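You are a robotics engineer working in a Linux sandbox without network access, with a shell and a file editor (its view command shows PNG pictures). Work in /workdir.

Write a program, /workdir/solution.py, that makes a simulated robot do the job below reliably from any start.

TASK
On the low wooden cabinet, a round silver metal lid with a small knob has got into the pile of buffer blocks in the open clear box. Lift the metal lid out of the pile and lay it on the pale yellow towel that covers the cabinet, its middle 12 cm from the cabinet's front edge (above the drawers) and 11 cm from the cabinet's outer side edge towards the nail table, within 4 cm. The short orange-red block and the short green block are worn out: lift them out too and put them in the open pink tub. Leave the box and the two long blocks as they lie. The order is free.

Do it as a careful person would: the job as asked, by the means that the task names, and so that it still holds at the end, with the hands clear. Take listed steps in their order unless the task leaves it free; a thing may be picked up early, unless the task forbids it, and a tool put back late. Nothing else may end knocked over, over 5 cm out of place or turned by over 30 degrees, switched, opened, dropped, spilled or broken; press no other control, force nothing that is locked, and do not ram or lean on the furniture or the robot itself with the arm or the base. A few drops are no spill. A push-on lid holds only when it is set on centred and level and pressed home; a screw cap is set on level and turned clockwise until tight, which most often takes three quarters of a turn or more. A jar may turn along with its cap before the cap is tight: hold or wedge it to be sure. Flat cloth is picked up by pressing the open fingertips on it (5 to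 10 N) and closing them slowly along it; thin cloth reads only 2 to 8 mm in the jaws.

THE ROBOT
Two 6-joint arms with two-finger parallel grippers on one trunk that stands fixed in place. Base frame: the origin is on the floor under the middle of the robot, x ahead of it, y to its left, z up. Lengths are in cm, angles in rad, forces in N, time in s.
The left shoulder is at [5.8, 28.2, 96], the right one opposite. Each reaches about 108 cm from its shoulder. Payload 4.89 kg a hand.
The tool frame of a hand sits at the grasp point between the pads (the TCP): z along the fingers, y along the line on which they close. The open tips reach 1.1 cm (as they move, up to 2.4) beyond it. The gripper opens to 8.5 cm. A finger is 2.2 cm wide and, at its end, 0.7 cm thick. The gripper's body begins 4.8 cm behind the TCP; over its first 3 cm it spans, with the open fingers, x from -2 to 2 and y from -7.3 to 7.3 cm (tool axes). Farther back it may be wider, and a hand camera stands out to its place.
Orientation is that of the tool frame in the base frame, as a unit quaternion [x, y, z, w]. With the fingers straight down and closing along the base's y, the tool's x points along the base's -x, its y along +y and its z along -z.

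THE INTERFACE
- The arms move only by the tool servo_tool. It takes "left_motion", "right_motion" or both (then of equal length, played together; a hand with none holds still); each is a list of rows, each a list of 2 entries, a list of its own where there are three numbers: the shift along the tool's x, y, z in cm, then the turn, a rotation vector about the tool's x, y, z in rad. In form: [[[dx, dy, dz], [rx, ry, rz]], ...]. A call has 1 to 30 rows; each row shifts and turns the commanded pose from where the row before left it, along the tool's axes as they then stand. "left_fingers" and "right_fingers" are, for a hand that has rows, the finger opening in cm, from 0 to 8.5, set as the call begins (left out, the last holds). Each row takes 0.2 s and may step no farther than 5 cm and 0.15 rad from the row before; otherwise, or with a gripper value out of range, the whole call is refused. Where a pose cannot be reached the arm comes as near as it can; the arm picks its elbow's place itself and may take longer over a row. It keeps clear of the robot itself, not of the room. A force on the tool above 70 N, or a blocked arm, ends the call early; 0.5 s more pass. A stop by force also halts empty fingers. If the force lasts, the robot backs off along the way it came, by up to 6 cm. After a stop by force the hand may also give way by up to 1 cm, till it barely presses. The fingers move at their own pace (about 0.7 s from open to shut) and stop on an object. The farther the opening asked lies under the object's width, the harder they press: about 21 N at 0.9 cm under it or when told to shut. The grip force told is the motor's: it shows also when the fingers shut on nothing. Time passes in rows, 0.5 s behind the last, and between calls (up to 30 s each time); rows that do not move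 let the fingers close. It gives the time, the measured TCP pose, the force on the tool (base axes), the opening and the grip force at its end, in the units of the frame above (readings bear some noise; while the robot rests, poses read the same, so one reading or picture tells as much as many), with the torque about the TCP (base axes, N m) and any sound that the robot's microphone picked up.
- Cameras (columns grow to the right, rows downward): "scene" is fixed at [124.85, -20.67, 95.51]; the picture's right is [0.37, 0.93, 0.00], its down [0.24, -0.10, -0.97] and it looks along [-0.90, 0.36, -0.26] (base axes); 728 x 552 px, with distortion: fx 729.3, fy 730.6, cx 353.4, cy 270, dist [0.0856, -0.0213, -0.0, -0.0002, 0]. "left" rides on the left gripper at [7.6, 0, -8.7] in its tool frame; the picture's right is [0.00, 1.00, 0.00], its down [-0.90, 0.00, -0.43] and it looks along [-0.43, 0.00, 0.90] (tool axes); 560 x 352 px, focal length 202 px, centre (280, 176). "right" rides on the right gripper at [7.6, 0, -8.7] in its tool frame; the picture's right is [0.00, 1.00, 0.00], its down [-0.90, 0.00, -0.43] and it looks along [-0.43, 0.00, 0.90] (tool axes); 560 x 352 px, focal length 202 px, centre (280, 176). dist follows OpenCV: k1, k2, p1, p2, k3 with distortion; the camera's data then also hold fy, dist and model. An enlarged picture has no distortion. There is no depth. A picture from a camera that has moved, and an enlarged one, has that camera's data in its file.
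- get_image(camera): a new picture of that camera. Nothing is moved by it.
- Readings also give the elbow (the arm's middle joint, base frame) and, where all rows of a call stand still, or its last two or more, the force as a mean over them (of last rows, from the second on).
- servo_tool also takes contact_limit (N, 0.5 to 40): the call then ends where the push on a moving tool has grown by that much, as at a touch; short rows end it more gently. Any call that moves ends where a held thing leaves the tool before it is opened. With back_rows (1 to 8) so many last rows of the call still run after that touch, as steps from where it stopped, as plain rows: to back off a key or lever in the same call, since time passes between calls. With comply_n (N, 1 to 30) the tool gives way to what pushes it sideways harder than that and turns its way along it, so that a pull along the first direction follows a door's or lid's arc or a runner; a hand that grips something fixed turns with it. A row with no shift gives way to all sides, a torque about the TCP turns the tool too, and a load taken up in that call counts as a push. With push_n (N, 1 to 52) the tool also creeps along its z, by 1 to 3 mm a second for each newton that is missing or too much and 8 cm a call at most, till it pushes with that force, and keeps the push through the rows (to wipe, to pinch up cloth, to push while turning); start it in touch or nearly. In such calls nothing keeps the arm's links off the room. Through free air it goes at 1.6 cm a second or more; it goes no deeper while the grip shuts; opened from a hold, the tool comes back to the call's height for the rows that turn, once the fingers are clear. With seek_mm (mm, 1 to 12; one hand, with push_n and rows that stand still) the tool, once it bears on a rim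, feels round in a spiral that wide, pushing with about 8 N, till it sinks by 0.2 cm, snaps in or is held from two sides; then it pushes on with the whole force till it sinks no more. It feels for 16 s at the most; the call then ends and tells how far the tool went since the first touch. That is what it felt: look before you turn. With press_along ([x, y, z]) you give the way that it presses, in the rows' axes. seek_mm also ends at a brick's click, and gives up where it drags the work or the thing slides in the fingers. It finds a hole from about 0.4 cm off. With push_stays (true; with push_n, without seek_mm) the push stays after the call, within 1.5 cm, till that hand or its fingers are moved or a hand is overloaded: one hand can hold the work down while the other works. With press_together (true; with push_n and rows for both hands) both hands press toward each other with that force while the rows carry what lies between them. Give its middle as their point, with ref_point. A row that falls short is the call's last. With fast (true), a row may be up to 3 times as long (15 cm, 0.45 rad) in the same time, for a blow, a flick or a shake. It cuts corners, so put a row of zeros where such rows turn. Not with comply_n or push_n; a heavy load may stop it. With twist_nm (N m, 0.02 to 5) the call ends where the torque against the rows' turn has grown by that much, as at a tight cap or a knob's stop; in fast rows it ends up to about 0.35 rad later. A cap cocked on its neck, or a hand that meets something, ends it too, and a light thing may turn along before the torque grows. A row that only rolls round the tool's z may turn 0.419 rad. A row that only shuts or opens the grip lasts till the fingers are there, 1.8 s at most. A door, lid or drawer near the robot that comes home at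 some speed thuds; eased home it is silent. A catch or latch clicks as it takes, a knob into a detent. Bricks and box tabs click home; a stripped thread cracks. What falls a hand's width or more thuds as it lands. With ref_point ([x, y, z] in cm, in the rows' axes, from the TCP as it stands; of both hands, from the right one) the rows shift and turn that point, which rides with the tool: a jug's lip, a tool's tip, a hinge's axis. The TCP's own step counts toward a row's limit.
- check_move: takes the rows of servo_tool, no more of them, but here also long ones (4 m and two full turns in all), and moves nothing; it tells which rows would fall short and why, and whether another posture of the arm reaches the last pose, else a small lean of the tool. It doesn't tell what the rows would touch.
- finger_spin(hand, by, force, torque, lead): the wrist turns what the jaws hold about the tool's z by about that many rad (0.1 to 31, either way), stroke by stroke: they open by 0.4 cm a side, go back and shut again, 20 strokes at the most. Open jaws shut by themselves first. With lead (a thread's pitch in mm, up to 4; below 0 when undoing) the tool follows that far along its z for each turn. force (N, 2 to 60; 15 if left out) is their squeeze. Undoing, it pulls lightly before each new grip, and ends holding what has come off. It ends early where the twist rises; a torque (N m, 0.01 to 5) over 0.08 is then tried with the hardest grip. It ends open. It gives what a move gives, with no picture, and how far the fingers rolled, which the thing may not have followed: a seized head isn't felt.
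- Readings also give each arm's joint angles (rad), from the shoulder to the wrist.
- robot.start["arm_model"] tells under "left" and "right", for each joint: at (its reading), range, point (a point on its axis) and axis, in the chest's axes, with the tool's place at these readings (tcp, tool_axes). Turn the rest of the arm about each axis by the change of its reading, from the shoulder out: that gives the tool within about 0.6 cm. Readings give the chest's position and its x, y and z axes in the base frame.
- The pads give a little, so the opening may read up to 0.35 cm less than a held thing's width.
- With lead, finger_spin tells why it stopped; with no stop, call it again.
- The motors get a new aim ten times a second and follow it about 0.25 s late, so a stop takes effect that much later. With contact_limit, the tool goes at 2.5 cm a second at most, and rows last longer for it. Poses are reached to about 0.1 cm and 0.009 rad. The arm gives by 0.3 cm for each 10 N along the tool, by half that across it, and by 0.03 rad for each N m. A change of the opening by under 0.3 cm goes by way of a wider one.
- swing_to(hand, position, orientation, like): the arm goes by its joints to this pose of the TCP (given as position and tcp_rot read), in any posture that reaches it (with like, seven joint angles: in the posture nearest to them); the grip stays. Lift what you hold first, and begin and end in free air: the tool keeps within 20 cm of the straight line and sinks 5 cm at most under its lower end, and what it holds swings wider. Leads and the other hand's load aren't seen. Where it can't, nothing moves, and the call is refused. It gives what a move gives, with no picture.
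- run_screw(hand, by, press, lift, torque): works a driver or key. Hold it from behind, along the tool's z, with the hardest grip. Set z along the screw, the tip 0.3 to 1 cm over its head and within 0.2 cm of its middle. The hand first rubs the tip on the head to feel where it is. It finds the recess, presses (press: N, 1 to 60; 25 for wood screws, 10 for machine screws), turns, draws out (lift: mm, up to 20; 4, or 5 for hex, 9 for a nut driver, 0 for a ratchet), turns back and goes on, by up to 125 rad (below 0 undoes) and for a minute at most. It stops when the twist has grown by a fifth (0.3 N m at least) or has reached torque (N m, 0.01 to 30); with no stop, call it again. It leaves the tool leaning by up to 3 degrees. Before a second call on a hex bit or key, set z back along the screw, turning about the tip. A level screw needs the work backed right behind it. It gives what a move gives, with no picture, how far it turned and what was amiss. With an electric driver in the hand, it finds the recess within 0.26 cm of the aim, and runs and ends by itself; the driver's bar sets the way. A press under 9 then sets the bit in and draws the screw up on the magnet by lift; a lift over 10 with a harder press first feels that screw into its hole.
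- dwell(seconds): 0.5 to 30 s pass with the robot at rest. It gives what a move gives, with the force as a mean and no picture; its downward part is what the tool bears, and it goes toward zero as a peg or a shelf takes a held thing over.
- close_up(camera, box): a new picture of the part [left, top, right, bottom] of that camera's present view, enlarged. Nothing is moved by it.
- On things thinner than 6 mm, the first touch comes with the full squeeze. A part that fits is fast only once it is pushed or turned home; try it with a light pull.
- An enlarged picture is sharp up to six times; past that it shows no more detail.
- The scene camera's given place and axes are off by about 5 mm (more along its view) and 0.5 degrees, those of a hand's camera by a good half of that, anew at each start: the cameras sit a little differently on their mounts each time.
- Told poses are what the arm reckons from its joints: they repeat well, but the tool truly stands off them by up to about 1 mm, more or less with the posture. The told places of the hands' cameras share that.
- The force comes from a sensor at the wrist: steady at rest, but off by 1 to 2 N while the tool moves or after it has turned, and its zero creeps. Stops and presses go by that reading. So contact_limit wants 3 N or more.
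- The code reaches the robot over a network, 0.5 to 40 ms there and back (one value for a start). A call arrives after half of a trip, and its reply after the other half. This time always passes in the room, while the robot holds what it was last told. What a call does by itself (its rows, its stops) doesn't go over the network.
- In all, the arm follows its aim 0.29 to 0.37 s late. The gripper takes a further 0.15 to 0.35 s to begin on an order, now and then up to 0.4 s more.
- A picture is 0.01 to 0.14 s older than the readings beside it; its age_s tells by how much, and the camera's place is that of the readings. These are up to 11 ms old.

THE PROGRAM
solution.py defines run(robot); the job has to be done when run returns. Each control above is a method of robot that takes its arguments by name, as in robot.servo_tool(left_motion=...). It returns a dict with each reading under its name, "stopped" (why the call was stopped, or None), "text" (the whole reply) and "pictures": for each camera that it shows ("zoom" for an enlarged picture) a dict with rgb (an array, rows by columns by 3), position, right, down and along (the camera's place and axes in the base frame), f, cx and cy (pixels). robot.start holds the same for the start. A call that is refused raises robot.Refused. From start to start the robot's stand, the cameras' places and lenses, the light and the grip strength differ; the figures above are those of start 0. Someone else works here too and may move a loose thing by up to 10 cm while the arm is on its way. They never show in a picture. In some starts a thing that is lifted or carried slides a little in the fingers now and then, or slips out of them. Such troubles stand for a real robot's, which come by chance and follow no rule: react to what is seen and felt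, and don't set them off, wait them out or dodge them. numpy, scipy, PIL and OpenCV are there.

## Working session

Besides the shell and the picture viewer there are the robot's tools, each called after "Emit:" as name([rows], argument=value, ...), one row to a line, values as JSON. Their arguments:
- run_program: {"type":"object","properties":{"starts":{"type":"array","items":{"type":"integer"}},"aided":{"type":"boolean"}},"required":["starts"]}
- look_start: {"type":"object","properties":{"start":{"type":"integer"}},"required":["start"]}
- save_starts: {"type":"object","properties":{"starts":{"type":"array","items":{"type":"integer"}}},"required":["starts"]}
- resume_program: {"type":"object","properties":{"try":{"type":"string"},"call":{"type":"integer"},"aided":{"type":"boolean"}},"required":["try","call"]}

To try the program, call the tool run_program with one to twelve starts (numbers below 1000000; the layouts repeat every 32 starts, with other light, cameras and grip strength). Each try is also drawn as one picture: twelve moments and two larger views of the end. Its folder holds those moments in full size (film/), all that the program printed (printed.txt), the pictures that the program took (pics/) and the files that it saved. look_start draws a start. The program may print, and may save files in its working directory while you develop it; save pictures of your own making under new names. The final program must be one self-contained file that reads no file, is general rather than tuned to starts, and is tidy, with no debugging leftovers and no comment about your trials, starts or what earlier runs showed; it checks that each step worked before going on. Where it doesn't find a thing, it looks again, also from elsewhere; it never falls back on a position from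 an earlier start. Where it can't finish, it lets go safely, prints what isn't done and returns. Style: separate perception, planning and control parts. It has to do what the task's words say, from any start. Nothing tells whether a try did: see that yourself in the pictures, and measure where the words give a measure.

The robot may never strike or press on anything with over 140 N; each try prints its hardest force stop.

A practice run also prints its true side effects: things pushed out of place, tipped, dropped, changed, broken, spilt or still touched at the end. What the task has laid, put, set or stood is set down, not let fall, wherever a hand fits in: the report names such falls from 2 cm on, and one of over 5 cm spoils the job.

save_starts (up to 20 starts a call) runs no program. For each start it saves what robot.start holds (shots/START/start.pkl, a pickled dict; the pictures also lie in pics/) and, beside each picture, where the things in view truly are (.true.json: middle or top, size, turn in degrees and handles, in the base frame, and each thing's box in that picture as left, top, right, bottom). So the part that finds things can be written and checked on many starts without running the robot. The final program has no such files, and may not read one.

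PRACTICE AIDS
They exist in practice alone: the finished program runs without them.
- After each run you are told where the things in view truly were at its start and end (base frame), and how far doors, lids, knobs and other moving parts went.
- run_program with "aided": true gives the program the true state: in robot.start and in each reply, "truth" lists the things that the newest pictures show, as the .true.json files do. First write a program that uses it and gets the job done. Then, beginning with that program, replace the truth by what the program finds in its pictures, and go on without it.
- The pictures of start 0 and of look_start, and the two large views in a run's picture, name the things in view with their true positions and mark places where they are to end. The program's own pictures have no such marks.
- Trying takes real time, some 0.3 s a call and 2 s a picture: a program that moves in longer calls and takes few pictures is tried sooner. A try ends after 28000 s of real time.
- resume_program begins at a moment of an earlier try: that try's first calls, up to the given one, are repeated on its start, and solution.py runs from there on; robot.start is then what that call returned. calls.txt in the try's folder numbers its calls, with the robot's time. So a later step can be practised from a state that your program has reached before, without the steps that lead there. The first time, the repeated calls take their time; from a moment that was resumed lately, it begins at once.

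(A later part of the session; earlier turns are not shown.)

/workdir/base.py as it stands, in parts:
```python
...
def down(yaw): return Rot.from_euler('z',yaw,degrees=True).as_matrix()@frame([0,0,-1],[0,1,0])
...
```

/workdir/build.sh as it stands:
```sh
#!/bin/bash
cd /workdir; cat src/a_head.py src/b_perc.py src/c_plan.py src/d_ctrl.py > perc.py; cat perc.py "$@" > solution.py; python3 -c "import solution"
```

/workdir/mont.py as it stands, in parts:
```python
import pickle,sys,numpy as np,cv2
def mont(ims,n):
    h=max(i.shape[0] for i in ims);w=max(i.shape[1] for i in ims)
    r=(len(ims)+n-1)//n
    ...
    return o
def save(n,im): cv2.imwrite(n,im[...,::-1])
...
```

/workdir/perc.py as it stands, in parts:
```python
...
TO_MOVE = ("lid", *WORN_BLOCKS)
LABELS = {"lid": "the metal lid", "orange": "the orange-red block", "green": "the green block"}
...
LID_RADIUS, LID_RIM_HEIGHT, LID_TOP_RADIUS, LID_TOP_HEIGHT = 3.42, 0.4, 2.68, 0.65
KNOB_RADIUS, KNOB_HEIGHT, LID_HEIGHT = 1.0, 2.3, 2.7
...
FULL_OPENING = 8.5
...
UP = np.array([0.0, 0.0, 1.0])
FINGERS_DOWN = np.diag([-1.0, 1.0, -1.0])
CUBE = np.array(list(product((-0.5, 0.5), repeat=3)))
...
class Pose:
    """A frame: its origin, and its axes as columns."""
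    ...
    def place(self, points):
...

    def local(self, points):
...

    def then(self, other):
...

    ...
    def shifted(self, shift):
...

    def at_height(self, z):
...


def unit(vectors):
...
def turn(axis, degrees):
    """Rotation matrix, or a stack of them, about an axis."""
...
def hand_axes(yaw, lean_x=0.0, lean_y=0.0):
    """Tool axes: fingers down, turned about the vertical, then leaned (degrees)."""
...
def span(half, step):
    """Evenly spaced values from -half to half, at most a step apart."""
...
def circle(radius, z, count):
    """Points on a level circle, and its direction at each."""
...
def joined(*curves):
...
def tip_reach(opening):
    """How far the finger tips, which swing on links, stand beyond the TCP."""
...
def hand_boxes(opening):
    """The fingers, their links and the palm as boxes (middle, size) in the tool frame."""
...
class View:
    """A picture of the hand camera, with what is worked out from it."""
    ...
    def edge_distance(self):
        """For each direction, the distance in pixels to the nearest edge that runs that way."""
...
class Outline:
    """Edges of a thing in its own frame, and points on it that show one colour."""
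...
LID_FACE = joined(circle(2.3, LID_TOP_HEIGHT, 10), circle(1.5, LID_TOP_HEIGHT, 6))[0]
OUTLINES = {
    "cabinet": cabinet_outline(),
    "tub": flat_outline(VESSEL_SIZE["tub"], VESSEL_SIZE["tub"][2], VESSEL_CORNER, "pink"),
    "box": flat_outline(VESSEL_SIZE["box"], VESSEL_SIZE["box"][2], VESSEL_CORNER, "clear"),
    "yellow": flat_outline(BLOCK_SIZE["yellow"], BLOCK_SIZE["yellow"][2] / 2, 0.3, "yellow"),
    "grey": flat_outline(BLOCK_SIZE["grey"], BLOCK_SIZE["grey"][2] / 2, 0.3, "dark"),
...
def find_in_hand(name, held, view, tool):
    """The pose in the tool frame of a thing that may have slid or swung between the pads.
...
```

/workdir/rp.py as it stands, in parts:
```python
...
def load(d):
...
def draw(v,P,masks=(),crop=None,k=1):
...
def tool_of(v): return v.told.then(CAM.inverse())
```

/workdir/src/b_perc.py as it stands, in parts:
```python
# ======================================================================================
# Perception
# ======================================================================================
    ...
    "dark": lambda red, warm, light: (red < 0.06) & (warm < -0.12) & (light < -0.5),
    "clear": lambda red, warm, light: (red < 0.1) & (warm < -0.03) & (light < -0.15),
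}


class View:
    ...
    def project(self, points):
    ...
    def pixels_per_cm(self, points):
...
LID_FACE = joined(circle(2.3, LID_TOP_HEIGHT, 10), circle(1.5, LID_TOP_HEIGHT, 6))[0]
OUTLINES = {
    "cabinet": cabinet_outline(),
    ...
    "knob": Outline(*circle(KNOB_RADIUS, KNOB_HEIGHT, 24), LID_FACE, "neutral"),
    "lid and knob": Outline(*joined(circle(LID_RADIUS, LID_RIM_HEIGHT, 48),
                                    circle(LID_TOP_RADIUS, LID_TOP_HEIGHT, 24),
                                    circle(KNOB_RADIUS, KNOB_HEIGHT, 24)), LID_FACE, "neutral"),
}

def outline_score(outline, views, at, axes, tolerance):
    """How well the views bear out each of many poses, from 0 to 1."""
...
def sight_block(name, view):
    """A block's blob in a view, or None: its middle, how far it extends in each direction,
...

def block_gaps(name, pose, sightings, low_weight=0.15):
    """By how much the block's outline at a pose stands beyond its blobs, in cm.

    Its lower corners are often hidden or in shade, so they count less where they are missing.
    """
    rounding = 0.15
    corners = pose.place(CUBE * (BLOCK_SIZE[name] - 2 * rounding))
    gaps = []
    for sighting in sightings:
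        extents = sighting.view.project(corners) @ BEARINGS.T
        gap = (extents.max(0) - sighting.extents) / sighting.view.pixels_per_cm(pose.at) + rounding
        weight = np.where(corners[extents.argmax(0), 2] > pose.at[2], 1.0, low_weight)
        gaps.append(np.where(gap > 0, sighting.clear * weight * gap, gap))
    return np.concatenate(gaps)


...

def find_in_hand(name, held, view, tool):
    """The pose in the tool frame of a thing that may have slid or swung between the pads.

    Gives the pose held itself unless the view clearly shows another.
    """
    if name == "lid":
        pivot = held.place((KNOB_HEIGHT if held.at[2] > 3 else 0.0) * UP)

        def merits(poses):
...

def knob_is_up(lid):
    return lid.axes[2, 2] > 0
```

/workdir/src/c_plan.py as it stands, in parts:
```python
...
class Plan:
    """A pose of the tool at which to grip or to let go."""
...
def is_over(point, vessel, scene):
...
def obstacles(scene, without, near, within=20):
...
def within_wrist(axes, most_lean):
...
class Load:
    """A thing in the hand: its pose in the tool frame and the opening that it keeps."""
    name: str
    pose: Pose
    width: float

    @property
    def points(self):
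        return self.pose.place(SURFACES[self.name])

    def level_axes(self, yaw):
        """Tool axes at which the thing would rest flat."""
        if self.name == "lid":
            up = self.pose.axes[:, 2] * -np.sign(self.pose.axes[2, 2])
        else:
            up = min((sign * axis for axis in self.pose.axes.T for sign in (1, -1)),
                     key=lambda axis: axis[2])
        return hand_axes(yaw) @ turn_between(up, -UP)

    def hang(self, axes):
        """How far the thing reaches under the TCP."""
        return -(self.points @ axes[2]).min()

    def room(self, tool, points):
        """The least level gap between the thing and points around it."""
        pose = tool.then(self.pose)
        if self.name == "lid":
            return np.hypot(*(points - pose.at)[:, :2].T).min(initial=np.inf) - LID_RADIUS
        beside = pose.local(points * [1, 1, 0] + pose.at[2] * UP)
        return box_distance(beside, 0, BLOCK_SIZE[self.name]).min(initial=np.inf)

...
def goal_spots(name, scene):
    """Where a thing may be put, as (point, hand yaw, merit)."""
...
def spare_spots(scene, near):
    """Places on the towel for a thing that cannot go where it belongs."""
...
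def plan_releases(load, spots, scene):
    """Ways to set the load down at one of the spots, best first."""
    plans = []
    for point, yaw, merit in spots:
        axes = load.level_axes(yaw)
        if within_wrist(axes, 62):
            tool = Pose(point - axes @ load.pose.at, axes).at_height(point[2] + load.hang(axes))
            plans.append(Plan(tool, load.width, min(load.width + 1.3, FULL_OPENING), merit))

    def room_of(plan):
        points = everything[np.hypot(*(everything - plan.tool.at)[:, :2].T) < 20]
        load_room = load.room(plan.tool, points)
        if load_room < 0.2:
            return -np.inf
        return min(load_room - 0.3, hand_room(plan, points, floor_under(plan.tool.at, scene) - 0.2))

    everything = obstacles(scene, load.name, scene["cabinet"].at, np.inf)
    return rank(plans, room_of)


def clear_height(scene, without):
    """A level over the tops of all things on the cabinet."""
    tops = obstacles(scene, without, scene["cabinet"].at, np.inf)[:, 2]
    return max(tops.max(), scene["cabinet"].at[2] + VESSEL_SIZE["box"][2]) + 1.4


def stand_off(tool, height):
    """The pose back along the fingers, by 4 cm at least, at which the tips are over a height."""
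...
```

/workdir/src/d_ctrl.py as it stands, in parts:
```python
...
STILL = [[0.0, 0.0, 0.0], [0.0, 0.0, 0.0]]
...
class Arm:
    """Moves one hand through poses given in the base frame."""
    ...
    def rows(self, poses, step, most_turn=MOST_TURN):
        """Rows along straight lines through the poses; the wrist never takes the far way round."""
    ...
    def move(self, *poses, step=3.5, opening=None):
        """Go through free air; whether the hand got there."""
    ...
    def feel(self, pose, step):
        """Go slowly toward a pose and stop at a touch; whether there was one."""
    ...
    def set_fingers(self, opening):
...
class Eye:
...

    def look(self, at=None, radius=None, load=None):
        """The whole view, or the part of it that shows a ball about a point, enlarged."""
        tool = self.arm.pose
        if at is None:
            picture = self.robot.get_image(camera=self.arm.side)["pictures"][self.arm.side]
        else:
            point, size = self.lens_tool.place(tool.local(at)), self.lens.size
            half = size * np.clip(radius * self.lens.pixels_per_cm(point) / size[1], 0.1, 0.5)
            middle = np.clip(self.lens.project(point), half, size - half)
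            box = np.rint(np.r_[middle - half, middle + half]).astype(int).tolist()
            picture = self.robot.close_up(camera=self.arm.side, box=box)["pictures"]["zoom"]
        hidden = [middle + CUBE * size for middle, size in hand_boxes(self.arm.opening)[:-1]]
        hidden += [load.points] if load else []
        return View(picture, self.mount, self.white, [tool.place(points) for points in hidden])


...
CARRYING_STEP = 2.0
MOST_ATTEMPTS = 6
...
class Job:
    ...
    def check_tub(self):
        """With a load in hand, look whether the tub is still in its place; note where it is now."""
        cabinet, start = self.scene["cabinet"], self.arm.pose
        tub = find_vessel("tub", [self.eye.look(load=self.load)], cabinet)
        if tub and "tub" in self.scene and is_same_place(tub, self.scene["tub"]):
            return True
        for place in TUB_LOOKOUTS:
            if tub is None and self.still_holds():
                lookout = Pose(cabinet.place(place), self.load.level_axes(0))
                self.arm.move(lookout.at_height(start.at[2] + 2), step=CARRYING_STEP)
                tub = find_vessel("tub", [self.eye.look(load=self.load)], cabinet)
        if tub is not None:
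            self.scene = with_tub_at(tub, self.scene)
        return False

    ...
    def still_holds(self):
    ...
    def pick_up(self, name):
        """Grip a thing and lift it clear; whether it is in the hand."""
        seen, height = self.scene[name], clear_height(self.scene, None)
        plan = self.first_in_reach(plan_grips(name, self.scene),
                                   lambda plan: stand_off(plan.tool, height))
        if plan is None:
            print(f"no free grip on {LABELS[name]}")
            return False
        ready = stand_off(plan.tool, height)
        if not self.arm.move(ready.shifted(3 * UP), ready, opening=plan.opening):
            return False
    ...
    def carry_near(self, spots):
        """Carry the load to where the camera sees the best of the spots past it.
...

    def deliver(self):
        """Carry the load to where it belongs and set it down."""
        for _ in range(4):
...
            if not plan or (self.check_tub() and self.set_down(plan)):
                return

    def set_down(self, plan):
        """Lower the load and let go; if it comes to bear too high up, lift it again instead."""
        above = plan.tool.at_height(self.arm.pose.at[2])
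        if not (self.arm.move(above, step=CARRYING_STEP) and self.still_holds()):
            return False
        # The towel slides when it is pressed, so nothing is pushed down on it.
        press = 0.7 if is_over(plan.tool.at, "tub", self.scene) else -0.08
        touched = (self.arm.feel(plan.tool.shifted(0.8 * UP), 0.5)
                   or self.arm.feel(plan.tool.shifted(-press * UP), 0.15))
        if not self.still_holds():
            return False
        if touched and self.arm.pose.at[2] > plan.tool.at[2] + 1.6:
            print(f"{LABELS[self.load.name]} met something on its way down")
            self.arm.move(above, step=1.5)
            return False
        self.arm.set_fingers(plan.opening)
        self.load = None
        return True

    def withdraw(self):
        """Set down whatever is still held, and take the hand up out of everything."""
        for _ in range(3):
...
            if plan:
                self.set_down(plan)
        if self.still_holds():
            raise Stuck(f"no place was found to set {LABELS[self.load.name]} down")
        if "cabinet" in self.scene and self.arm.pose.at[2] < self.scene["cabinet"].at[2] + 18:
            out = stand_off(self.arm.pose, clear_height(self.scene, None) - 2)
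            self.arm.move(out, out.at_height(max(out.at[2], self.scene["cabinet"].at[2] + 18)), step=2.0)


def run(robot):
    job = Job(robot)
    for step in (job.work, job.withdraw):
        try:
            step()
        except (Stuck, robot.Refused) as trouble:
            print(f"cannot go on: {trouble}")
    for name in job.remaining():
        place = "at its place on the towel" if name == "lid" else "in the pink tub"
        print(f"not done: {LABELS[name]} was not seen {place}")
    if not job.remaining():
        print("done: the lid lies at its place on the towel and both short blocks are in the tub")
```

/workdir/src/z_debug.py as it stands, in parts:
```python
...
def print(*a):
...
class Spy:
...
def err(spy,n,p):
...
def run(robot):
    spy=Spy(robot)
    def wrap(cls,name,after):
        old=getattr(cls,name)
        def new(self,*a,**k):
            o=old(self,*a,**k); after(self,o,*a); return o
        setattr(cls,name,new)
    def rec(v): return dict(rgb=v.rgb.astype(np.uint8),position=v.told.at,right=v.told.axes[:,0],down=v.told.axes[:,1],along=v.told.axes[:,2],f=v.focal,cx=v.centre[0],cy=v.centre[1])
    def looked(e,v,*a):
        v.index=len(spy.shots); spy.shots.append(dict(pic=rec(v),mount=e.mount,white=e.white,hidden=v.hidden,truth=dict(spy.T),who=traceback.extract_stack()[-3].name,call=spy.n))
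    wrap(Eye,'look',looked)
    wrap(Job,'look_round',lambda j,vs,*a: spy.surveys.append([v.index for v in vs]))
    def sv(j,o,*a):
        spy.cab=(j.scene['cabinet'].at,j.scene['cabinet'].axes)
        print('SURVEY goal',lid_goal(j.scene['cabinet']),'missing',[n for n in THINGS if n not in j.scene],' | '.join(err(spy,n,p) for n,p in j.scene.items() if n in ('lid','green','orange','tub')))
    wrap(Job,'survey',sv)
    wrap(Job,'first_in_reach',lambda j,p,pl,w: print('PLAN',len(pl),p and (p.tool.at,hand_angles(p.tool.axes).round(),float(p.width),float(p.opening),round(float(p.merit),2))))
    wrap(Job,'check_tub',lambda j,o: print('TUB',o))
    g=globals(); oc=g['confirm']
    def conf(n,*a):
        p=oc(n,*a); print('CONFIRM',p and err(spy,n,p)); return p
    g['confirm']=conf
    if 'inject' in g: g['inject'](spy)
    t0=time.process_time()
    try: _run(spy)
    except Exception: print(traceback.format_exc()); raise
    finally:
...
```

View /workdir/v/a.png

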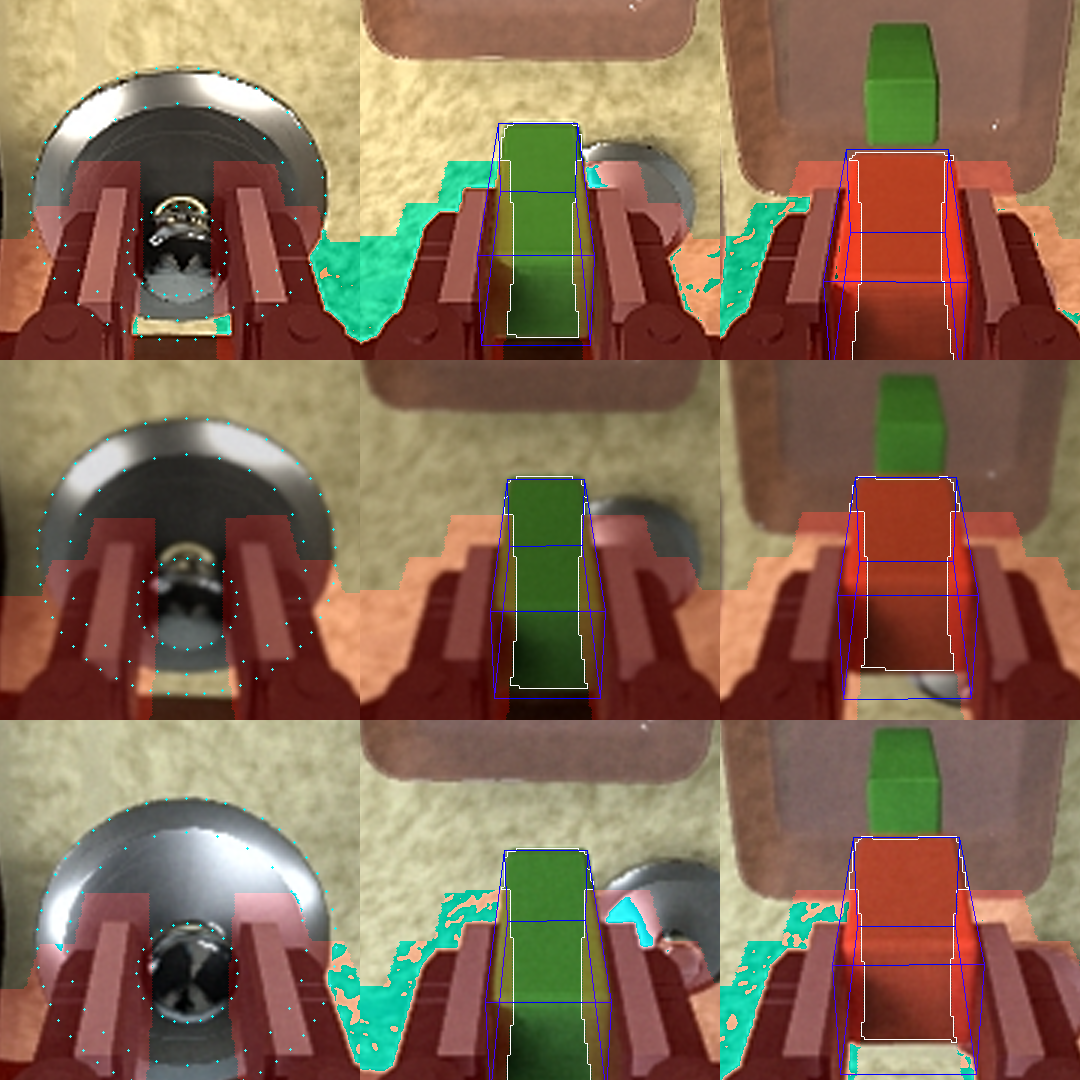

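```bash
cd /workdir && cat > t7.py <<'EOF'
from rp import *
import perc
ims=[]
H=Pose(np.array([0,0,3.53]),FINGERS_DOWN)
O={'all':OUTLINES['lid and knob'],'rim':Outline(*circle(LID_RADIUS, LID_RIM_HEIGHT, 96), LID_FACE, "neutral"),
 'rim+top':Outline(*joined(circle(LID_RADIUS, LID_RIM_HEIGHT, 96),circle(LID_TOP_RADIUS, LID_TOP_HEIGHT, 48)), LID_FACE, "neutral")}
for d in sorted(glob.glob('runs/009_*')):
    R=load(d); o=[]
    sh=[sh for sh in R['shots'] if sh['who']=='check_tub'][0]
    for k in O:
        OUTLINES['lid and knob']=O[k]
        v=View(sh['pic'],sh['mount'],sh['white'],[]); v.masks['neutral']=np.ones(v.rgb.shape[:2],bool); T=tool_of(v); t0=time.time()
        b,sc,s0,p=find_in_hand('lid',H,v,T); o.append(f"{b*[1,1,25]} {sc:.2f}/{s0:.2f}")
        OUTLINES['lid and knob']=O['all']
        if d[-2:] in ('59','58','48') and k!='rim+top': 
            im=draw(v,{'lid and knob':T.then(p)},[],None,3); ims.append(im[440:800,660:1020])
            if k=='rim': im=v.rgb.astype(np.uint8); im[v.edge_distance.min(0)==0]=255; ims.append(cv2.resize(im,None,fx=3,fy=3)[440:800,660:1020])
    print(d[-2:],*o,sep=' | ')
save('v/a.png',mont(ims,3))
EOF
python3 t7.py
```

```text
48 | [-0.06 -0.01 -9.23] 0.62/0.42 | [-0.12  0.12 -9.23] 0.71/0.45 | [-0.12  0.12 -9.23] 0.66/0.42
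49 | [-0.26  0.19  0.26] 0.65/0.51 | [-0.26  0.12  0.26] 0.75/0.53 | [-0.26  0.19 -1.41] 0.67/0.49
50 | [-0.12  0.06  0.26] 0.64/0.57 | [-0.12  0.12 -1.41] 0.73/0.61 | [-0.12  0.12 -1.41] 0.67/0.58
51 | [-0.12 -0.12 -7.56] 0.64/0.42 | [ -0.12   0.12 -10.9 ] 0.71/0.42 | [ -0.12   0.12 -10.9 ] 0.67/0.41
52 | [-0.19 -0.01  0.26] 0.63/0.50 | [-0.19 -0.01  0.26] 0.72/0.52 | [-0.19 -0.01  0.26] 0.65/0.50
53 | [-0.12  0.12  0.26] 0.65/0.58 | [-0.19  0.24  0.26] 0.74/0.65 | [-0.19  0.24  0.26] 0.65/0.57
54 | [ 0.06  0.01 -9.23] 0.63/0.55 | [-0.19  0.3  -1.41] 0.73/0.57 | [  0.19   0.01 -12.56] 0.64/0.53
55 | [-0.12 -0.08 -5.9 ] 0.64/0.50 | [-0.26  0.12  0.26] 0.74/0.51 | [-0.06 -0.08 -7.56] 0.65/0.47
56 | [-0.12  0.06 -1.41] 0.64/0.52 | [-0.19  0.19 -1.41] 0.71/0.55 | [-0.19  0.12  0.26] 0.64/0.51
57 | [-0.24 -0.32 -1.92] 0.66/0.41 | [-0.37 -0.06 -1.92] 0.70/0.39 | [-0.24 -0.32 -1.92] 0.65/0.37
58 | [-0.3   0.12  3.08] 0.65/0.52 | [-0.3   0.19  1.41] 0.71/0.56 | [-0.24  0.12  1.41] 0.64/0.51
59 | [ -0.19   0.73 -19.87] 0.63/0.31 | [ -0.24   0.82 -20.38] 0.66/0.18 | [ -0.06   0.93 -24.87] 0.60/0.25
```

View /workdir/v/a.png

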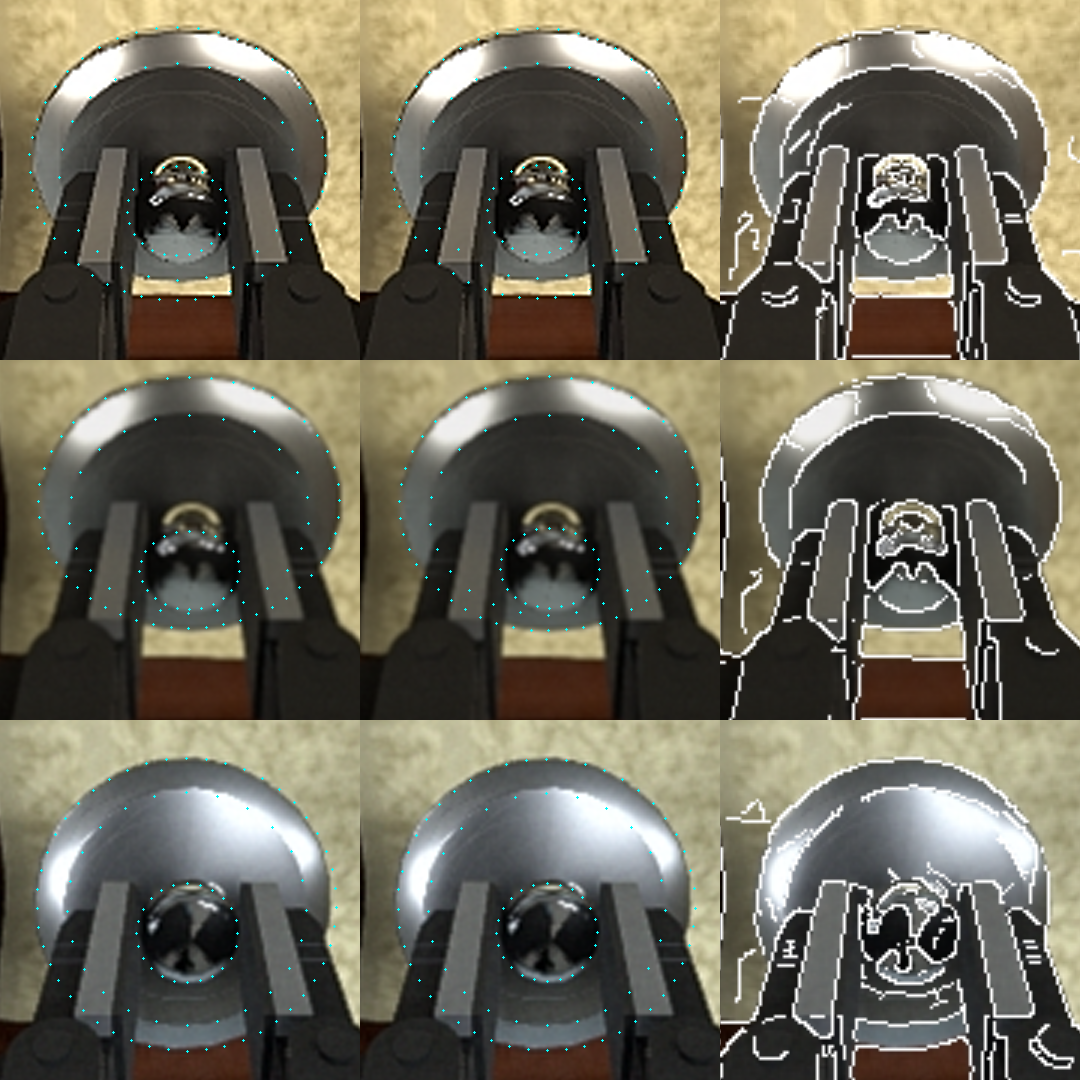

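```bash
cd /workdir && python3 - <<'EOF'
s=open('src/b_perc.py').read()
old=s[s.index('def find_in_hand'):s.index('def knob_is_up')]
new='''def find_slide(name, held, pinch, view, tool):
    """The new pose, in the tool frame, of a held thing that has slid or has swung about the
    point where it is pinched; None unless the view clearly shows that."""
    sighting = None if name == "lid" else sight_block(name, view)

    def slid(x, y, z, swing):
        return Pose(pinch + [x, y, z], turn([0, 1, 0], 25 * swing)).then(held.shifted(-pinch))

    def best_of(slides):
        poses = [tool.then(slid(*slide)) for slide in slides]
        if sighting:
            gaps = np.array([block_gaps(name, pose, [sighting]) for pose in poses])
            scores = np.mean(1 / (1 + (gaps / 0.15) ** 2), -1)
        else:
            scores = outline_score(OUTLINES["held lid"], [view], np.array([p.at for p in poses]),
                                   np.array([p.axes for p in poses]), 0.15)
        scores -= 0.05 * np.linalg.norm(slides, axis=1)
        return scores.max(), slides[scores.argmax()]

    if name != "lid" and sighting is None:
        return None
    fine = np.array(list(product(span(0.3, 0.1), span(0.1, 0.1), span(0.2, 0.1), span(0.2, 0.1))))
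    coarse = np.array(list(product(span(1.2, 0.2), [0], 0.8 + span(1.2, 0.2), span(1.8, 0.2))))
    score, slide = best_of(best_of(coarse)[1] + fine)
    return slid(*slide) if score > best_of(fine)[0] + 0.03 else None


'''
s=s.replace(old,new)
s=s.replace('def block_gaps(name, pose, sightings, low_weight=0.15):','def block_gaps(name, pose, sightings):').replace('1.0, low_weight)','1.0, 0.15)')
s=s.replace('''    "lid and knob": Outline(*joined(circle(LID_RADIUS, LID_RIM_HEIGHT, 48),
                                    circle(LID_TOP_RADIUS, LID_TOP_HEIGHT, 24),
                                    circle(KNOB_RADIUS, KNOB_HEIGHT, 24)), LID_FACE, "neutral"),
''','''    "lid and knob": Outline(*LID_EDGES, LID_FACE, "neutral"),
    "held lid": Outline(*LID_EDGES, LID_FACE, "any"),
''').replace('''OUTLINES = {''','''LID_EDGES = joined(circle(LID_RADIUS, LID_RIM_HEIGHT, 48), circle(KNOB_RADIUS, KNOB_HEIGHT, 24),
                   circle(LID_TOP_RADIUS, LID_TOP_HEIGHT, 24))
OUTLINES = {''').replace('''(light < -0.15),
''','''(light < -0.15),
    "any": lambda red, warm, light: np.isfinite(light),
''')
open('src/b_perc.py','w').write(s)

s=open('src/c_plan.py').read()
old=s[s.index('    def level_axes'):s.index('    def hang')]
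new='''    @property
    def pinch(self):
        """Where the pads bear on the thing."""
        if self.name != "lid":
            return (tip_reach(self.width) - 1.0) * UP
        return self.pose.place(KNOB_HEIGHT * UP if self.width < LID_RADIUS else 0 * UP)

    def level_axes(self, yaw, most_lean):
        """Tool axes that bring the thing as near to resting flat as the lean allows, and the
        tilt that is left, in degrees."""
        ups = [self.pose.axes[:, 2]] if self.name == "lid" else [*self.pose.axes.T, *-self.pose.axes.T]
        up = min(ups, key=lambda axis: axis[2])
        tilt = np.degrees(np.arccos(np.clip(-up[2], -1, 1)))
        lean = min(tilt, most_lean)
        return hand_axes(yaw) @ turn(unit(np.cross(UP, up)), lean), tilt - lean

'''
s=s.replace(old,new)
old=s[s.index('    plans = []\n    for point, yaw, merit in spots'):s.index('    def room_of(plan):\n        points = every')]
new='''    plans, tilt = [], load.level_axes(0, 0)[1]
    for (point, yaw, merit), lean in product(spots, {min(tilt, most) for most in (60, 45, 30, 15)}):
        axes, tilt_left = load.level_axes(yaw, lean)
        if within_wrist(axes, 62) and tilt_left < 60:
            tool = Pose(point - axes @ load.pose.at, axes).at_height(point[2] + load.hang(axes))
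            plans.append(Plan(tool, load.width, min(load.width + 1.3, FULL_OPENING),
                              merit - tilt_left / 8))

'''
s=s.replace(old,new)
open('src/c_plan.py','w').write(s)

s=open('src/d_ctrl.py').read()
s=s.replace('''                lookout = Pose(cabinet.place(place), self.load.level_axes(0))
                self.arm.move(lookout.at_height(start.at[2] + 2), step=CARRYING_STEP)''','''                lookout = Pose(cabinet.place(place), FINGERS_DOWN)
                self.arm.move(lookout.at_height(start.at[2] + 2), step=CARRYING_STEP)''')
old=s[s.index('    def look(self, at=None'):s.index('# ======================================================================================\n# The job')]
new='''    def picture(self, at, radius):
        """The whole picture, or the part of it that shows a ball about a point, enlarged."""
        if at is None:
            return self.robot.get_image(camera=self.arm.side)["pictures"][self.arm.side]
        point, size = self.lens_tool.place(self.arm.pose.local(at)), self.lens.size
        half = size * np.clip(radius * self.lens.pixels_per_cm(point) / size[1], 0.1, 0.5)
        middle = np.clip(self.lens.project(point), half, size - half)
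        box = np.rint(np.r_[middle - half, middle + half]).astype(int).tolist()
        return self.robot.close_up(camera=self.arm.side, box=box)["pictures"]["zoom"]

    def look(self, at=None, radius=None, load=None):
        """A view of the room, past the fingers and their load."""
        hidden = [middle + CUBE * size for middle, size in hand_boxes(self.arm.opening)[:-1]]
        hidden += [load.points] if load else []
        return View(self.picture(at, radius), self.mount, self.white,
                    [self.arm.pose.place(points) for points in hidden])

    def look_at_load(self, load):
        return View(self.picture(self.arm.pose.place(load.pose.at), 7), self.mount, self.white, [])


'''
s=s.replace(old,new)
old=s[s.index('    def deliver'):s.index('def run(robot)')]
new='''    def deliver(self):
        """Carry the load to where it belongs and set it down."""
        for _ in range(MOST_ATTEMPTS):
            plan = self.still_holds() and self.carry_near(goal_spots(self.load.name, self.scene))
            if not plan or (self.check_tub() and self.set_down(plan)):
                return

    def has_slid(self):
        """Look whether the load has moved in the fingers, and note how it sits now."""
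        load = self.load
        pose = find_slide(load.name, load.pose, load.pinch, self.eye.look_at_load(load),
                          self.arm.pose)
        if pose is not None:
            print(f"{LABELS[load.name]} has slid in the fingers")
            self.load = Load(load.name, pose, load.width)
        return pose is not None

    def lower(self, tool):
        """Lower the load till it is at rest; whether it is."""
        met = self.arm.feel(tool.shifted(3.0 * UP), 0.5)
        if not self.still_holds() or self.has_slid():
            return False
        # The towel lies loose, so nothing is pushed down on it.
        press = 0.7 if is_over(tool.at, "tub", self.scene) else -0.1
        met = (met or self.arm.feel(tool.shifted(0.9 * UP), 0.4)
               or self.arm.feel(tool.shifted(-press * UP), 0.15))
        if self.still_holds() and met and self.arm.pose.at[2] > tool.at[2] + 1.6:
            print(f"{LABELS[self.load.name]} met something on its way down")
            return False
        return self.still_holds()

    def set_down(self, plan):
        """Lower the load and let go, or else lift it again; whether it was let go."""
        above = plan.tool.at_height(self.arm.pose.at[2])
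        if self.arm.move(above, step=CARRYING_STEP) and self.still_holds() and self.lower(plan.tool):
            self.let_go(plan.opening)
            return True
        self.arm.move(above, step=CARRYING_STEP)
        return False

    def let_go(self, opening):
        self.arm.set_fingers(opening)
        self.load = None

    def put_aside(self):
        """Set the load down on a free part of the towel, or failing that where it is."""
        for _ in range(3):
            plan = self.still_holds() and self.carry_near(spare_spots(self.scene, self.arm.pose.at))
            if plan:
                self.set_down(plan)
        if self.still_holds():
            rest = self.scene["cabinet"].at[2] + self.load.hang(self.arm.pose.axes)
            self.arm.feel(self.arm.pose.at_height(rest), 0.3)
            self.let_go(min(self.arm.opening + 1.3, FULL_OPENING))

    def withdraw(self):
        """Set down whatever is still held, and take the hand up out of everything."""
        self.put_aside()
        if "cabinet" in self.scene and self.arm.pose.at[2] < self.scene["cabinet"].at[2] + 17:
            out = stand_off(self.arm.pose, clear_height(self.scene) - 2)
            high = out.at_height(max(out.at[2], self.scene["cabinet"].at[2] + 18))
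            self.arm.move(out, high, step=CARRYING_STEP)


'''
s=s.replace(old,new).replace('clear_height(self.scene, None)','clear_height(self.scene)')
open('src/d_ctrl.py','w').write(s)
s=open('src/c_plan.py').read()
s=s.replace('def clear_height(scene, without):','def clear_height(scene):').replace('tops = obstacles(scene, without,','tops = obstacles(scene, None,')
open('src/c_plan.py','w').write(s)
s=open('src/z_debug.py').read()
s=s.replace("    wrap(Eye,'look',looked)\n","""    wrap(Eye,'look',looked)
    def lal(e,v,load): looked(e,v); spy.shots[-1]['load']=(load.name,load.pose.at,load.pose.axes,load.width)
    wrap(Eye,'look_at_load',lal)
    wrap(Job,'has_slid',lambda j,o: print('HELD',o,err(spy,j.load.name,j.arm.pose.then(j.load.pose))))
""")
open('src/z_debug.py','w').write(s)
EOF
cat > src/z_drop.py <<'EOF'


def inject(spy):
    rng=np.random.default_rng(int(abs(sum(spy.start['pictures']['scene']['position']))*100))
    todo={n:int(rng.integers(1,3)) if n=='lid' else 1 for n in TO_MOVE}; state={}
    pick=Job.pick_up
    def pick_up(j,name):
        state.clear(); state['job']=j
        if todo[name]: state['skip']=int(rng.random()<0.6)
        return pick(j,name)
    Job.pick_up=pick_up
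    servo=Arm.servo
    def new(arm,rows,opening=None,**k):
        j=state.get('job')
        if j and j.load and 'skip' in state and len(rows)>4:
            state['skip']-=1
            if state['skip']<0:
                del state['skip']; todo[j.load.name]-=1
                n=int(rng.integers(2,len(rows)-2)); print('INJECT drop',j.load.name,n,'of',len(rows))
                kick=[[[0,0,0],(rng.normal(size=3)*0.05).clip(-.08,.08).tolist()]]*(3 if n>3 else 0)
                servo(arm,rows[:n]+kick); servo(arm,[STILL]*3,min(arm.opening+1.5,8.5)); servo(arm,[[[0,0,-1.5],[0,0,0]]]*3); servo(arm,[STILL]*3,0)
                return False
        return servo(arm,rows,opening,**k)
    Arm.servo=new
EOF
./build.sh src/z_debug.py src/z_drop.py
```

```text
(no output)
```

Emit:
run_program(starts=[0,1,2,3,5,59], aided=true)

```text
start 0: the program ran to its end; ended at 544 s after 322 calls; force stops 0; side effects: buffer green on the floor; pink tub was pushed out of place; tool box was pushed out of place; wash sink drain1 plug was dropped, not set down; tool box was to be left alone; picture: runs/010_start0/film.png
truly, at the start (base frame, cm): plug middle [70.2, 13.5, 66.0], turned 1.0 degrees; cream cabinet towel middle [69.2, -3.4, 59.8], its own corners [[52.7, -25.2, 59.8], [82.7, -25.5, 60.1], [84.3, 16.7, 59.8], [54.4, 17.3, 59.8]], 100% lying open; green buffer block middle [60.2, 13.3, 63.3], turned 0.0 degrees; pink tub middle [61.2, -3.1, 62.1], turned 0.0 degrees; orange buffer block middle [60.2, 9.2, 62.7], turned 0.0 degrees; first chair outer armrest middle [63.5, 43.8, 68.0], turned to -0.0 degrees (shut 0.0, open 100.0); grey buffer block middle [67.0, 12.7, 61.7], turned 1.0 degrees; clear tool box middle [65.0, 11.0, 63.3], turned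 0.0 degrees; yellow buffer block middle [67.0, 9.6, 61.7], turned 0.0 degrees
truly, at the end (base frame, cm): plug middle [68.9, 1.0, 61.4], turned -33.0 degrees; cream cabinet towel middle [69.2, -3.4, 59.8], its own corners [[52.6, -24.9, 59.8], [82.7, -25.5, 60.1], [84.3, 16.7, 59.8], [54.5, 17.2, 59.8]], 100% lying open; green buffer block middle [-56.1, -50.5, 1.0], turned -174.0 degrees; pink tub middle [45.9, 12.6, 2.1], turned -5.0 degrees; orange buffer block middle [59.1, -0.5, 63.0], turned -90.0 degrees; grey buffer block middle [61.8, -8.2, 62.6], turned -90.0 degrees; clear tool box middle [62.7, -4.5, 64.6], turned -90.0 degrees; yellow buffer block middle [59.3, -8.0, 62.0], turned -90.0 degrees; first cabinet top drawer middle [66.1, -3.7, 49.8], slid to -0.0 (shut 0.0, open 26.0); first chair outer armrest middle [63.5, 43.8, 68.0], turned to -0.0 degrees (shut 0.0, open 100.0)
truly, parts that move: first chair outer armrest turns from 0 (shut) to 100 (open) degrees: -0 at the start, -0 to -0 on the way, -0 at the end; first cabinet top drawer slides from 0 (shut) to 260 (open) mm: 0 at the start, 0 to 0 on the way, -0 at the end; first cabinet second drawer slides from 0 (shut) to 260 (open) mm: 0 at the start, 0 to 0 on the way, 0 at the end; first cabinet third drawer slides from 0 (shut) to 260 (open) mm: 0 at the start, 0 to 0 on the way, 0 at the end

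start 1: the program ran to its end; ended at 289 s after 164 calls; force stops 0; side effects: none; picture: runs/010_start1/film.png
truly, at the start (base frame, cm): plug middle [65.2, 13.5, 66.0], turned 1.0 degrees; cream cabinet towel middle [64.2, -3.4, 59.8], its own corners [[47.7, -25.2, 59.8], [77.7, -25.5, 60.1], [79.3, 16.7, 59.8], [49.4, 17.3, 59.8]], 100% lying open; green buffer block middle [55.2, 13.3, 63.3], turned 0.0 degrees; pink tub middle [56.2, -3.1, 62.1], turned 0.0 degrees; orange buffer block middle [55.2, 9.2, 62.7], turned 0.0 degrees; first chair outer armrest middle [58.5, 43.8, 68.0], turned to -0.0 degrees (shut 0.0, open 100.0); grey buffer block middle [62.0, 12.7, 61.7], turned 1.0 degrees; clear tool box middle [60.0, 11.0, 63.3], turned 0.0 degrees; yellow buffer block middle [62.0, 9.6, 61.7], turned 0.0 degrees
truly, at the end (base frame, cm): plug middle [59.7, -17.1, 61.4], turned 105.0 degrees; cream cabinet towel middle [64.2, -3.4, 59.8], its own corners [[47.6, -25.2, 59.8], [77.7, -25.5, 60.1], [79.3, 16.7, 59.8], [49.4, 17.3, 59.8]], 100% lying open; green buffer block middle [56.5, -5.2, 63.2], turned 0.0 degrees; pink tub middle [56.2, -3.1, 62.1], turned 0.0 degrees; orange buffer block middle [56.4, -1.2, 62.7], turned -89.0 degrees; yellow buffer block middle [62.1, 9.5, 61.7], turned 0.0 degrees; clear tool box middle [60.0, 10.9, 63.3], turned 0.0 degrees; grey buffer block middle [62.1, 12.6, 61.7], turned 2.0 degrees; first chair outer armrest middle [58.5, 43.8, 68.0], turned to -0.0 degrees (shut 0.0, open 100.0)
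truly, parts that move: first chair outer armrest turns from 0 (shut) to 100 (open) degrees: -0 at the start, -0 to -0 on the way, -0 at the end; first cabinet top drawer slides from 0 (shut) to 260 (open) mm: 0 at the start, 0 to 0 on the way, 0 at the end; first cabinet second drawer slides from 0 (shut) to 260 (open) mm: 0 at the start, 0 to 0 on the way, 0 at the end; first cabinet third drawer slides from 0 (shut) to 260 (open) mm: 0 at the start, 0 to 0 on the way, 0 at the end

start 2: the program ran to its end; ended at 305 s after 172 calls; force stops 0; side effects: wash sink drain1 plug was dropped, not set down; buffer green was dropped, not set down; green buffer block was let fall 7 cm into its place; picture: runs/010_start2/film.png
truly, at the start (base frame, cm): plug middle [70.2, 18.5, 66.0], turned 1.0 degrees; cream cabinet towel middle [69.2, 1.6, 59.8], its own corners [[52.7, -20.2, 59.8], [82.7, -20.5, 60.1], [84.3, 21.7, 59.8], [54.4, 22.3, 59.8]], 100% lying open; green buffer block middle [60.2, 18.3, 63.3], turned 0.0 degrees; pink tub middle [61.2, 1.9, 62.1], turned 0.0 degrees; orange buffer block middle [60.2, 14.2, 62.7], turned 0.0 degrees; first chair outer armrest middle [63.5, 48.8, 68.0], turned to -0.0 degrees (shut 0.0, open 100.0); grey buffer block middle [67.0, 17.7, 61.7], turned 1.0 degrees; clear tool box middle [65.0, 16.0, 63.3], turned 0.0 degrees; yellow buffer block middle [67.0, 14.6, 61.7], turned 0.0 degrees
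truly, at the end (base frame, cm): plug middle [70.5, 12.9, 64.0], turned 14.0 degrees; cream cabinet towel middle [69.2, 1.6, 59.8], its own corners [[52.7, -20.2, 59.8], [82.7, -20.5, 60.1], [84.3, 21.7, 59.8], [54.4, 22.3, 59.8]], 100% lying open; green buffer block middle [59.5, -2.6, 61.4], turned -17.0 degrees; pink tub middle [61.0, 1.5, 62.1], turned -1.0 degrees; orange buffer block middle [61.8, 0.6, 62.7], turned -89.0 degrees; yellow buffer block middle [67.0, 15.2, 61.7], turned 4.0 degrees; clear tool box middle [65.1, 15.9, 63.3], turned 0.0 degrees; grey buffer block middle [67.0, 17.8, 61.7], turned 5.0 degrees; first cabinet top drawer middle [66.1, 1.3, 49.8], slid to 0.0 (shut 0.0, open 26.0); first chair outer armrest middle [63.5, 48.8, 68.0], turned to -0.0 degrees (shut 0.0, open 100.0)
truly, parts that move: first chair outer armrest turns from 0 (shut) to 100 (open) degrees: -0 at the start, -0 to -0 on the way, -0 at the end; first cabinet top drawer slides from 0 (shut) to 260 (open) mm: 0 at the start, 0 to 0 on the way, 0 at the end; first cabinet second drawer slides from 0 (shut) to 260 (open) mm: 0 at the start, 0 to 0 on the way, 0 at the end; first cabinet third drawer slides from 0 (shut) to 260 (open) mm: 0 at the start, 0 to 0 on the way, 0 at the end

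start 3: the program ran to its end; ended at 208 s after 119 calls; force stops 0; side effects: buffer green was dropped, not set down; buffer orange was dropped, not set down; green buffer block was let fall 9 cm into its place; orange buffer block was let fall 9 cm into its place; picture: runs/010_start3/film.png
truly, at the start (base frame, cm): plug middle [65.2, 18.5, 66.0], turned 1.0 degrees; cream cabinet towel middle [64.2, 1.6, 59.8], its own corners [[47.7, -20.2, 59.8], [77.7, -20.5, 60.1], [79.3, 21.7, 59.8], [49.4, 22.3, 59.8]], 100% lying open; green buffer block middle [55.2, 18.3, 63.3], turned 0.0 degrees; pink tub middle [56.2, 1.9, 62.1], turned 0.0 degrees; orange buffer block middle [55.2, 14.2, 62.7], turned 0.0 degrees; first chair outer armrest middle [58.5, 48.8, 68.0], turned to -0.0 degrees (shut 0.0, open 100.0); grey buffer block middle [62.0, 17.7, 61.7], turned 1.0 degrees; clear tool box middle [60.0, 16.0, 63.3], turned 0.0 degrees; yellow buffer block middle [62.0, 14.6, 61.7], turned 0.0 degrees
truly, at the end (base frame, cm): plug middle [59.8, -12.0, 61.4], turned 65.0 degrees; cream cabinet towel middle [64.2, 1.6, 59.8], its own corners [[47.7, -20.2, 59.8], [77.7, -20.5, 60.1], [79.3, 21.7, 59.8], [49.4, 22.3, 59.8]], 100% lying open; green buffer block middle [56.1, -0.1, 61.4], turned -2.0 degrees; pink tub middle [56.2, 1.9, 62.1], turned 1.0 degrees; orange buffer block middle [53.7, 4.7, 61.7], turned -5.0 degrees; yellow buffer block middle [62.0, 13.3, 61.7], turned -10.0 degrees; clear tool box middle [60.0, 15.9, 63.3], turned 0.0 degrees; grey buffer block middle [62.0, 17.3, 61.7], turned 3.0 degrees; first cabinet top drawer middle [61.1, 1.3, 49.8], slid to 0.0 (shut 0.0, open 26.0); first chair outer armrest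 middle [58.5, 48.8, 68.0], turned to -0.0 degrees (shut 0.0, open 100.0)
truly, parts that move: first chair outer armrest turns from 0 (shut) to 100 (open) degrees: -0 at the start, -0 to -0 on the way, -0 at the end; first cabinet top drawer slides from 0 (shut) to 260 (open) mm: 0 at the start, 0 to 0 on the way, 0 at the end; first cabinet second drawer slides from 0 (shut) to 260 (open) mm: 0 at the start, 0 to 0 on the way, 0 at the end; first cabinet third drawer slides from 0 (shut) to 260 (open) mm: 0 at the start, 0 to 0 on the way, 0 at the end

start 5: the program ran to its end; ended at 450 s after 262 calls; force stops 0; side effects: wash sink drain1 plug was dropped, not set down; picture: runs/010_start5/film.png
truly, at the start (base frame, cm): plug middle [75.2, 13.5, 66.0], turned 1.0 degrees; cream cabinet towel middle [74.2, -3.4, 59.8], its own corners [[57.7, -25.2, 59.8], [87.7, -25.5, 60.1], [89.3, 16.7, 59.8], [59.4, 17.3, 59.8]], 100% lying open; green buffer block middle [65.2, 13.3, 63.3], turned 0.0 degrees; pink tub middle [66.2, -3.1, 62.1], turned 0.0 degrees; orange buffer block middle [65.2, 9.2, 62.7], turned 0.0 degrees; first chair outer armrest middle [68.5, 43.8, 68.0], turned to -0.0 degrees (shut 0.0, open 100.0); clear tool box middle [70.0, 11.0, 63.3], turned 0.0 degrees; grey buffer block middle [72.0, 12.7, 61.7], turned 1.0 degrees; yellow buffer block middle [72.0, 9.6, 61.7], turned 0.0 degrees
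truly, at the end (base frame, cm): plug middle [69.8, -16.9, 61.4], turned 149.0 degrees; cream cabinet towel middle [74.2, -3.4, 59.8], its own corners [[57.8, -25.2, 59.8], [87.7, -25.5, 60.1], [89.3, 16.7, 59.8], [59.4, 17.3, 59.8]], 100% lying open; green buffer block middle [66.1, -3.0, 61.4], turned -179.0 degrees; pink tub middle [66.2, -3.1, 62.1], turned 0.0 degrees; orange buffer block middle [74.0, 0.3, 62.3], turned 90.0 degrees; yellow buffer block middle [71.9, 10.3, 61.7], turned 1.0 degrees; clear tool box middle [70.0, 11.0, 63.3], turned 0.0 degrees; grey buffer block middle [72.1, 13.1, 61.7], turned -2.0 degrees; first cabinet top drawer middle [71.1, -3.7, 49.8], slid to 0.0 (shut 0.0, open 26.0); first chair outer armrest middle [68.5, 43.8, 68.0], turned to -0.0 degrees (shut 0.0, open 100.0)
truly, parts that move: first chair outer armrest turns from 0 (shut) to 100 (open) degrees: -0 at the start, -0 to -0 on the way, -0 at the end; first cabinet top drawer slides from 0 (shut) to 260 (open) mm: 0 at the start, 0 to 0 on the way, 0 at the end; first cabinet second drawer slides from 0 (shut) to 260 (open) mm: 0 at the start, 0 to 0 on the way, 0 at the end; first cabinet third drawer slides from 0 (shut) to 260 (open) mm: 0 at the start, 0 to 0 on the way, 0 at the end

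start 59: the program ran to its end; ended at 264 s after 135 calls; force stops 0; side effects: buffer orange was dropped, not set down; orange buffer block was let fall 9 cm into its place; picture: runs/010_start59/film.png
truly, at the start (base frame, cm): plug middle [70.2, 8.5, 66.0], turned 1.0 degrees; cream cabinet towel middle [69.2, -8.4, 59.8], its own corners [[52.7, -30.2, 59.8], [82.7, -30.5, 60.1], [84.3, 11.7, 59.8], [54.4, 12.3, 59.8]], 100% lying open; green buffer block middle [60.2, 8.3, 63.3], turned 0.0 degrees; pink tub middle [61.2, -8.1, 62.1], turned 0.0 degrees; orange buffer block middle [60.2, 4.2, 62.7], turned 0.0 degrees; first chair outer armrest middle [63.5, 38.8, 68.0], turned to -0.0 degrees (shut 0.0, open 100.0); clear tool box middle [65.0, 6.0, 63.3], turned 0.0 degrees; grey buffer block middle [67.0, 7.7, 61.7], turned 1.0 degrees; yellow buffer block middle [67.0, 4.6, 61.7], turned 0.0 degrees; first cabinet top drawer middle [66.1, -8.7, 49.8], slid to 0.0 (shut 0.0, open 26.0)
truly, at the end (base frame, cm): plug middle [69.8, 2.7, 64.0], turned 7.0 degrees; cream cabinet towel middle [69.2, -8.4, 59.8], its own corners [[52.7, -30.2, 59.8], [82.7, -30.5, 60.1], [84.3, 11.7, 59.8], [54.4, 12.3, 59.8]], 100% lying open; green buffer block middle [60.9, -9.0, 61.4], turned -14.0 degrees; pink tub middle [61.2, -8.2, 62.1], turned 0.0 degrees; orange buffer block middle [63.9, -10.8, 61.6], turned 166.0 degrees; yellow buffer block middle [66.7, 5.1, 61.7], turned 3.0 degrees; clear tool box middle [64.9, 6.0, 63.3], turned 0.0 degrees; grey buffer block middle [66.9, 7.7, 61.7], turned 2.0 degrees; first cabinet top drawer middle [66.1, -8.7, 49.8], slid to 0.0 (shut 0.0, open 26.0); first chair outer armrest middle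 [63.5, 38.8, 68.0], turned to -0.0 degrees (shut 0.0, open 100.0)
truly, parts that move: first chair outer armrest turns from 0 (shut) to 100 (open) degrees: -0 at the start, -0 to -0 on the way, -0 at the end; first cabinet top drawer slides from 0 (shut) to 260 (open) mm: 0 at the start, 0 to 0 on the way, 0 at the end; first cabinet second drawer slides from 0 (shut) to 260 (open) mm: 0 at the start, 0 to 0 on the way, 0 at the end; first cabinet third drawer slides from 0 (shut) to 260 (open) mm: 0 at the start, 0 to 0 on the way, 0 at the end
```

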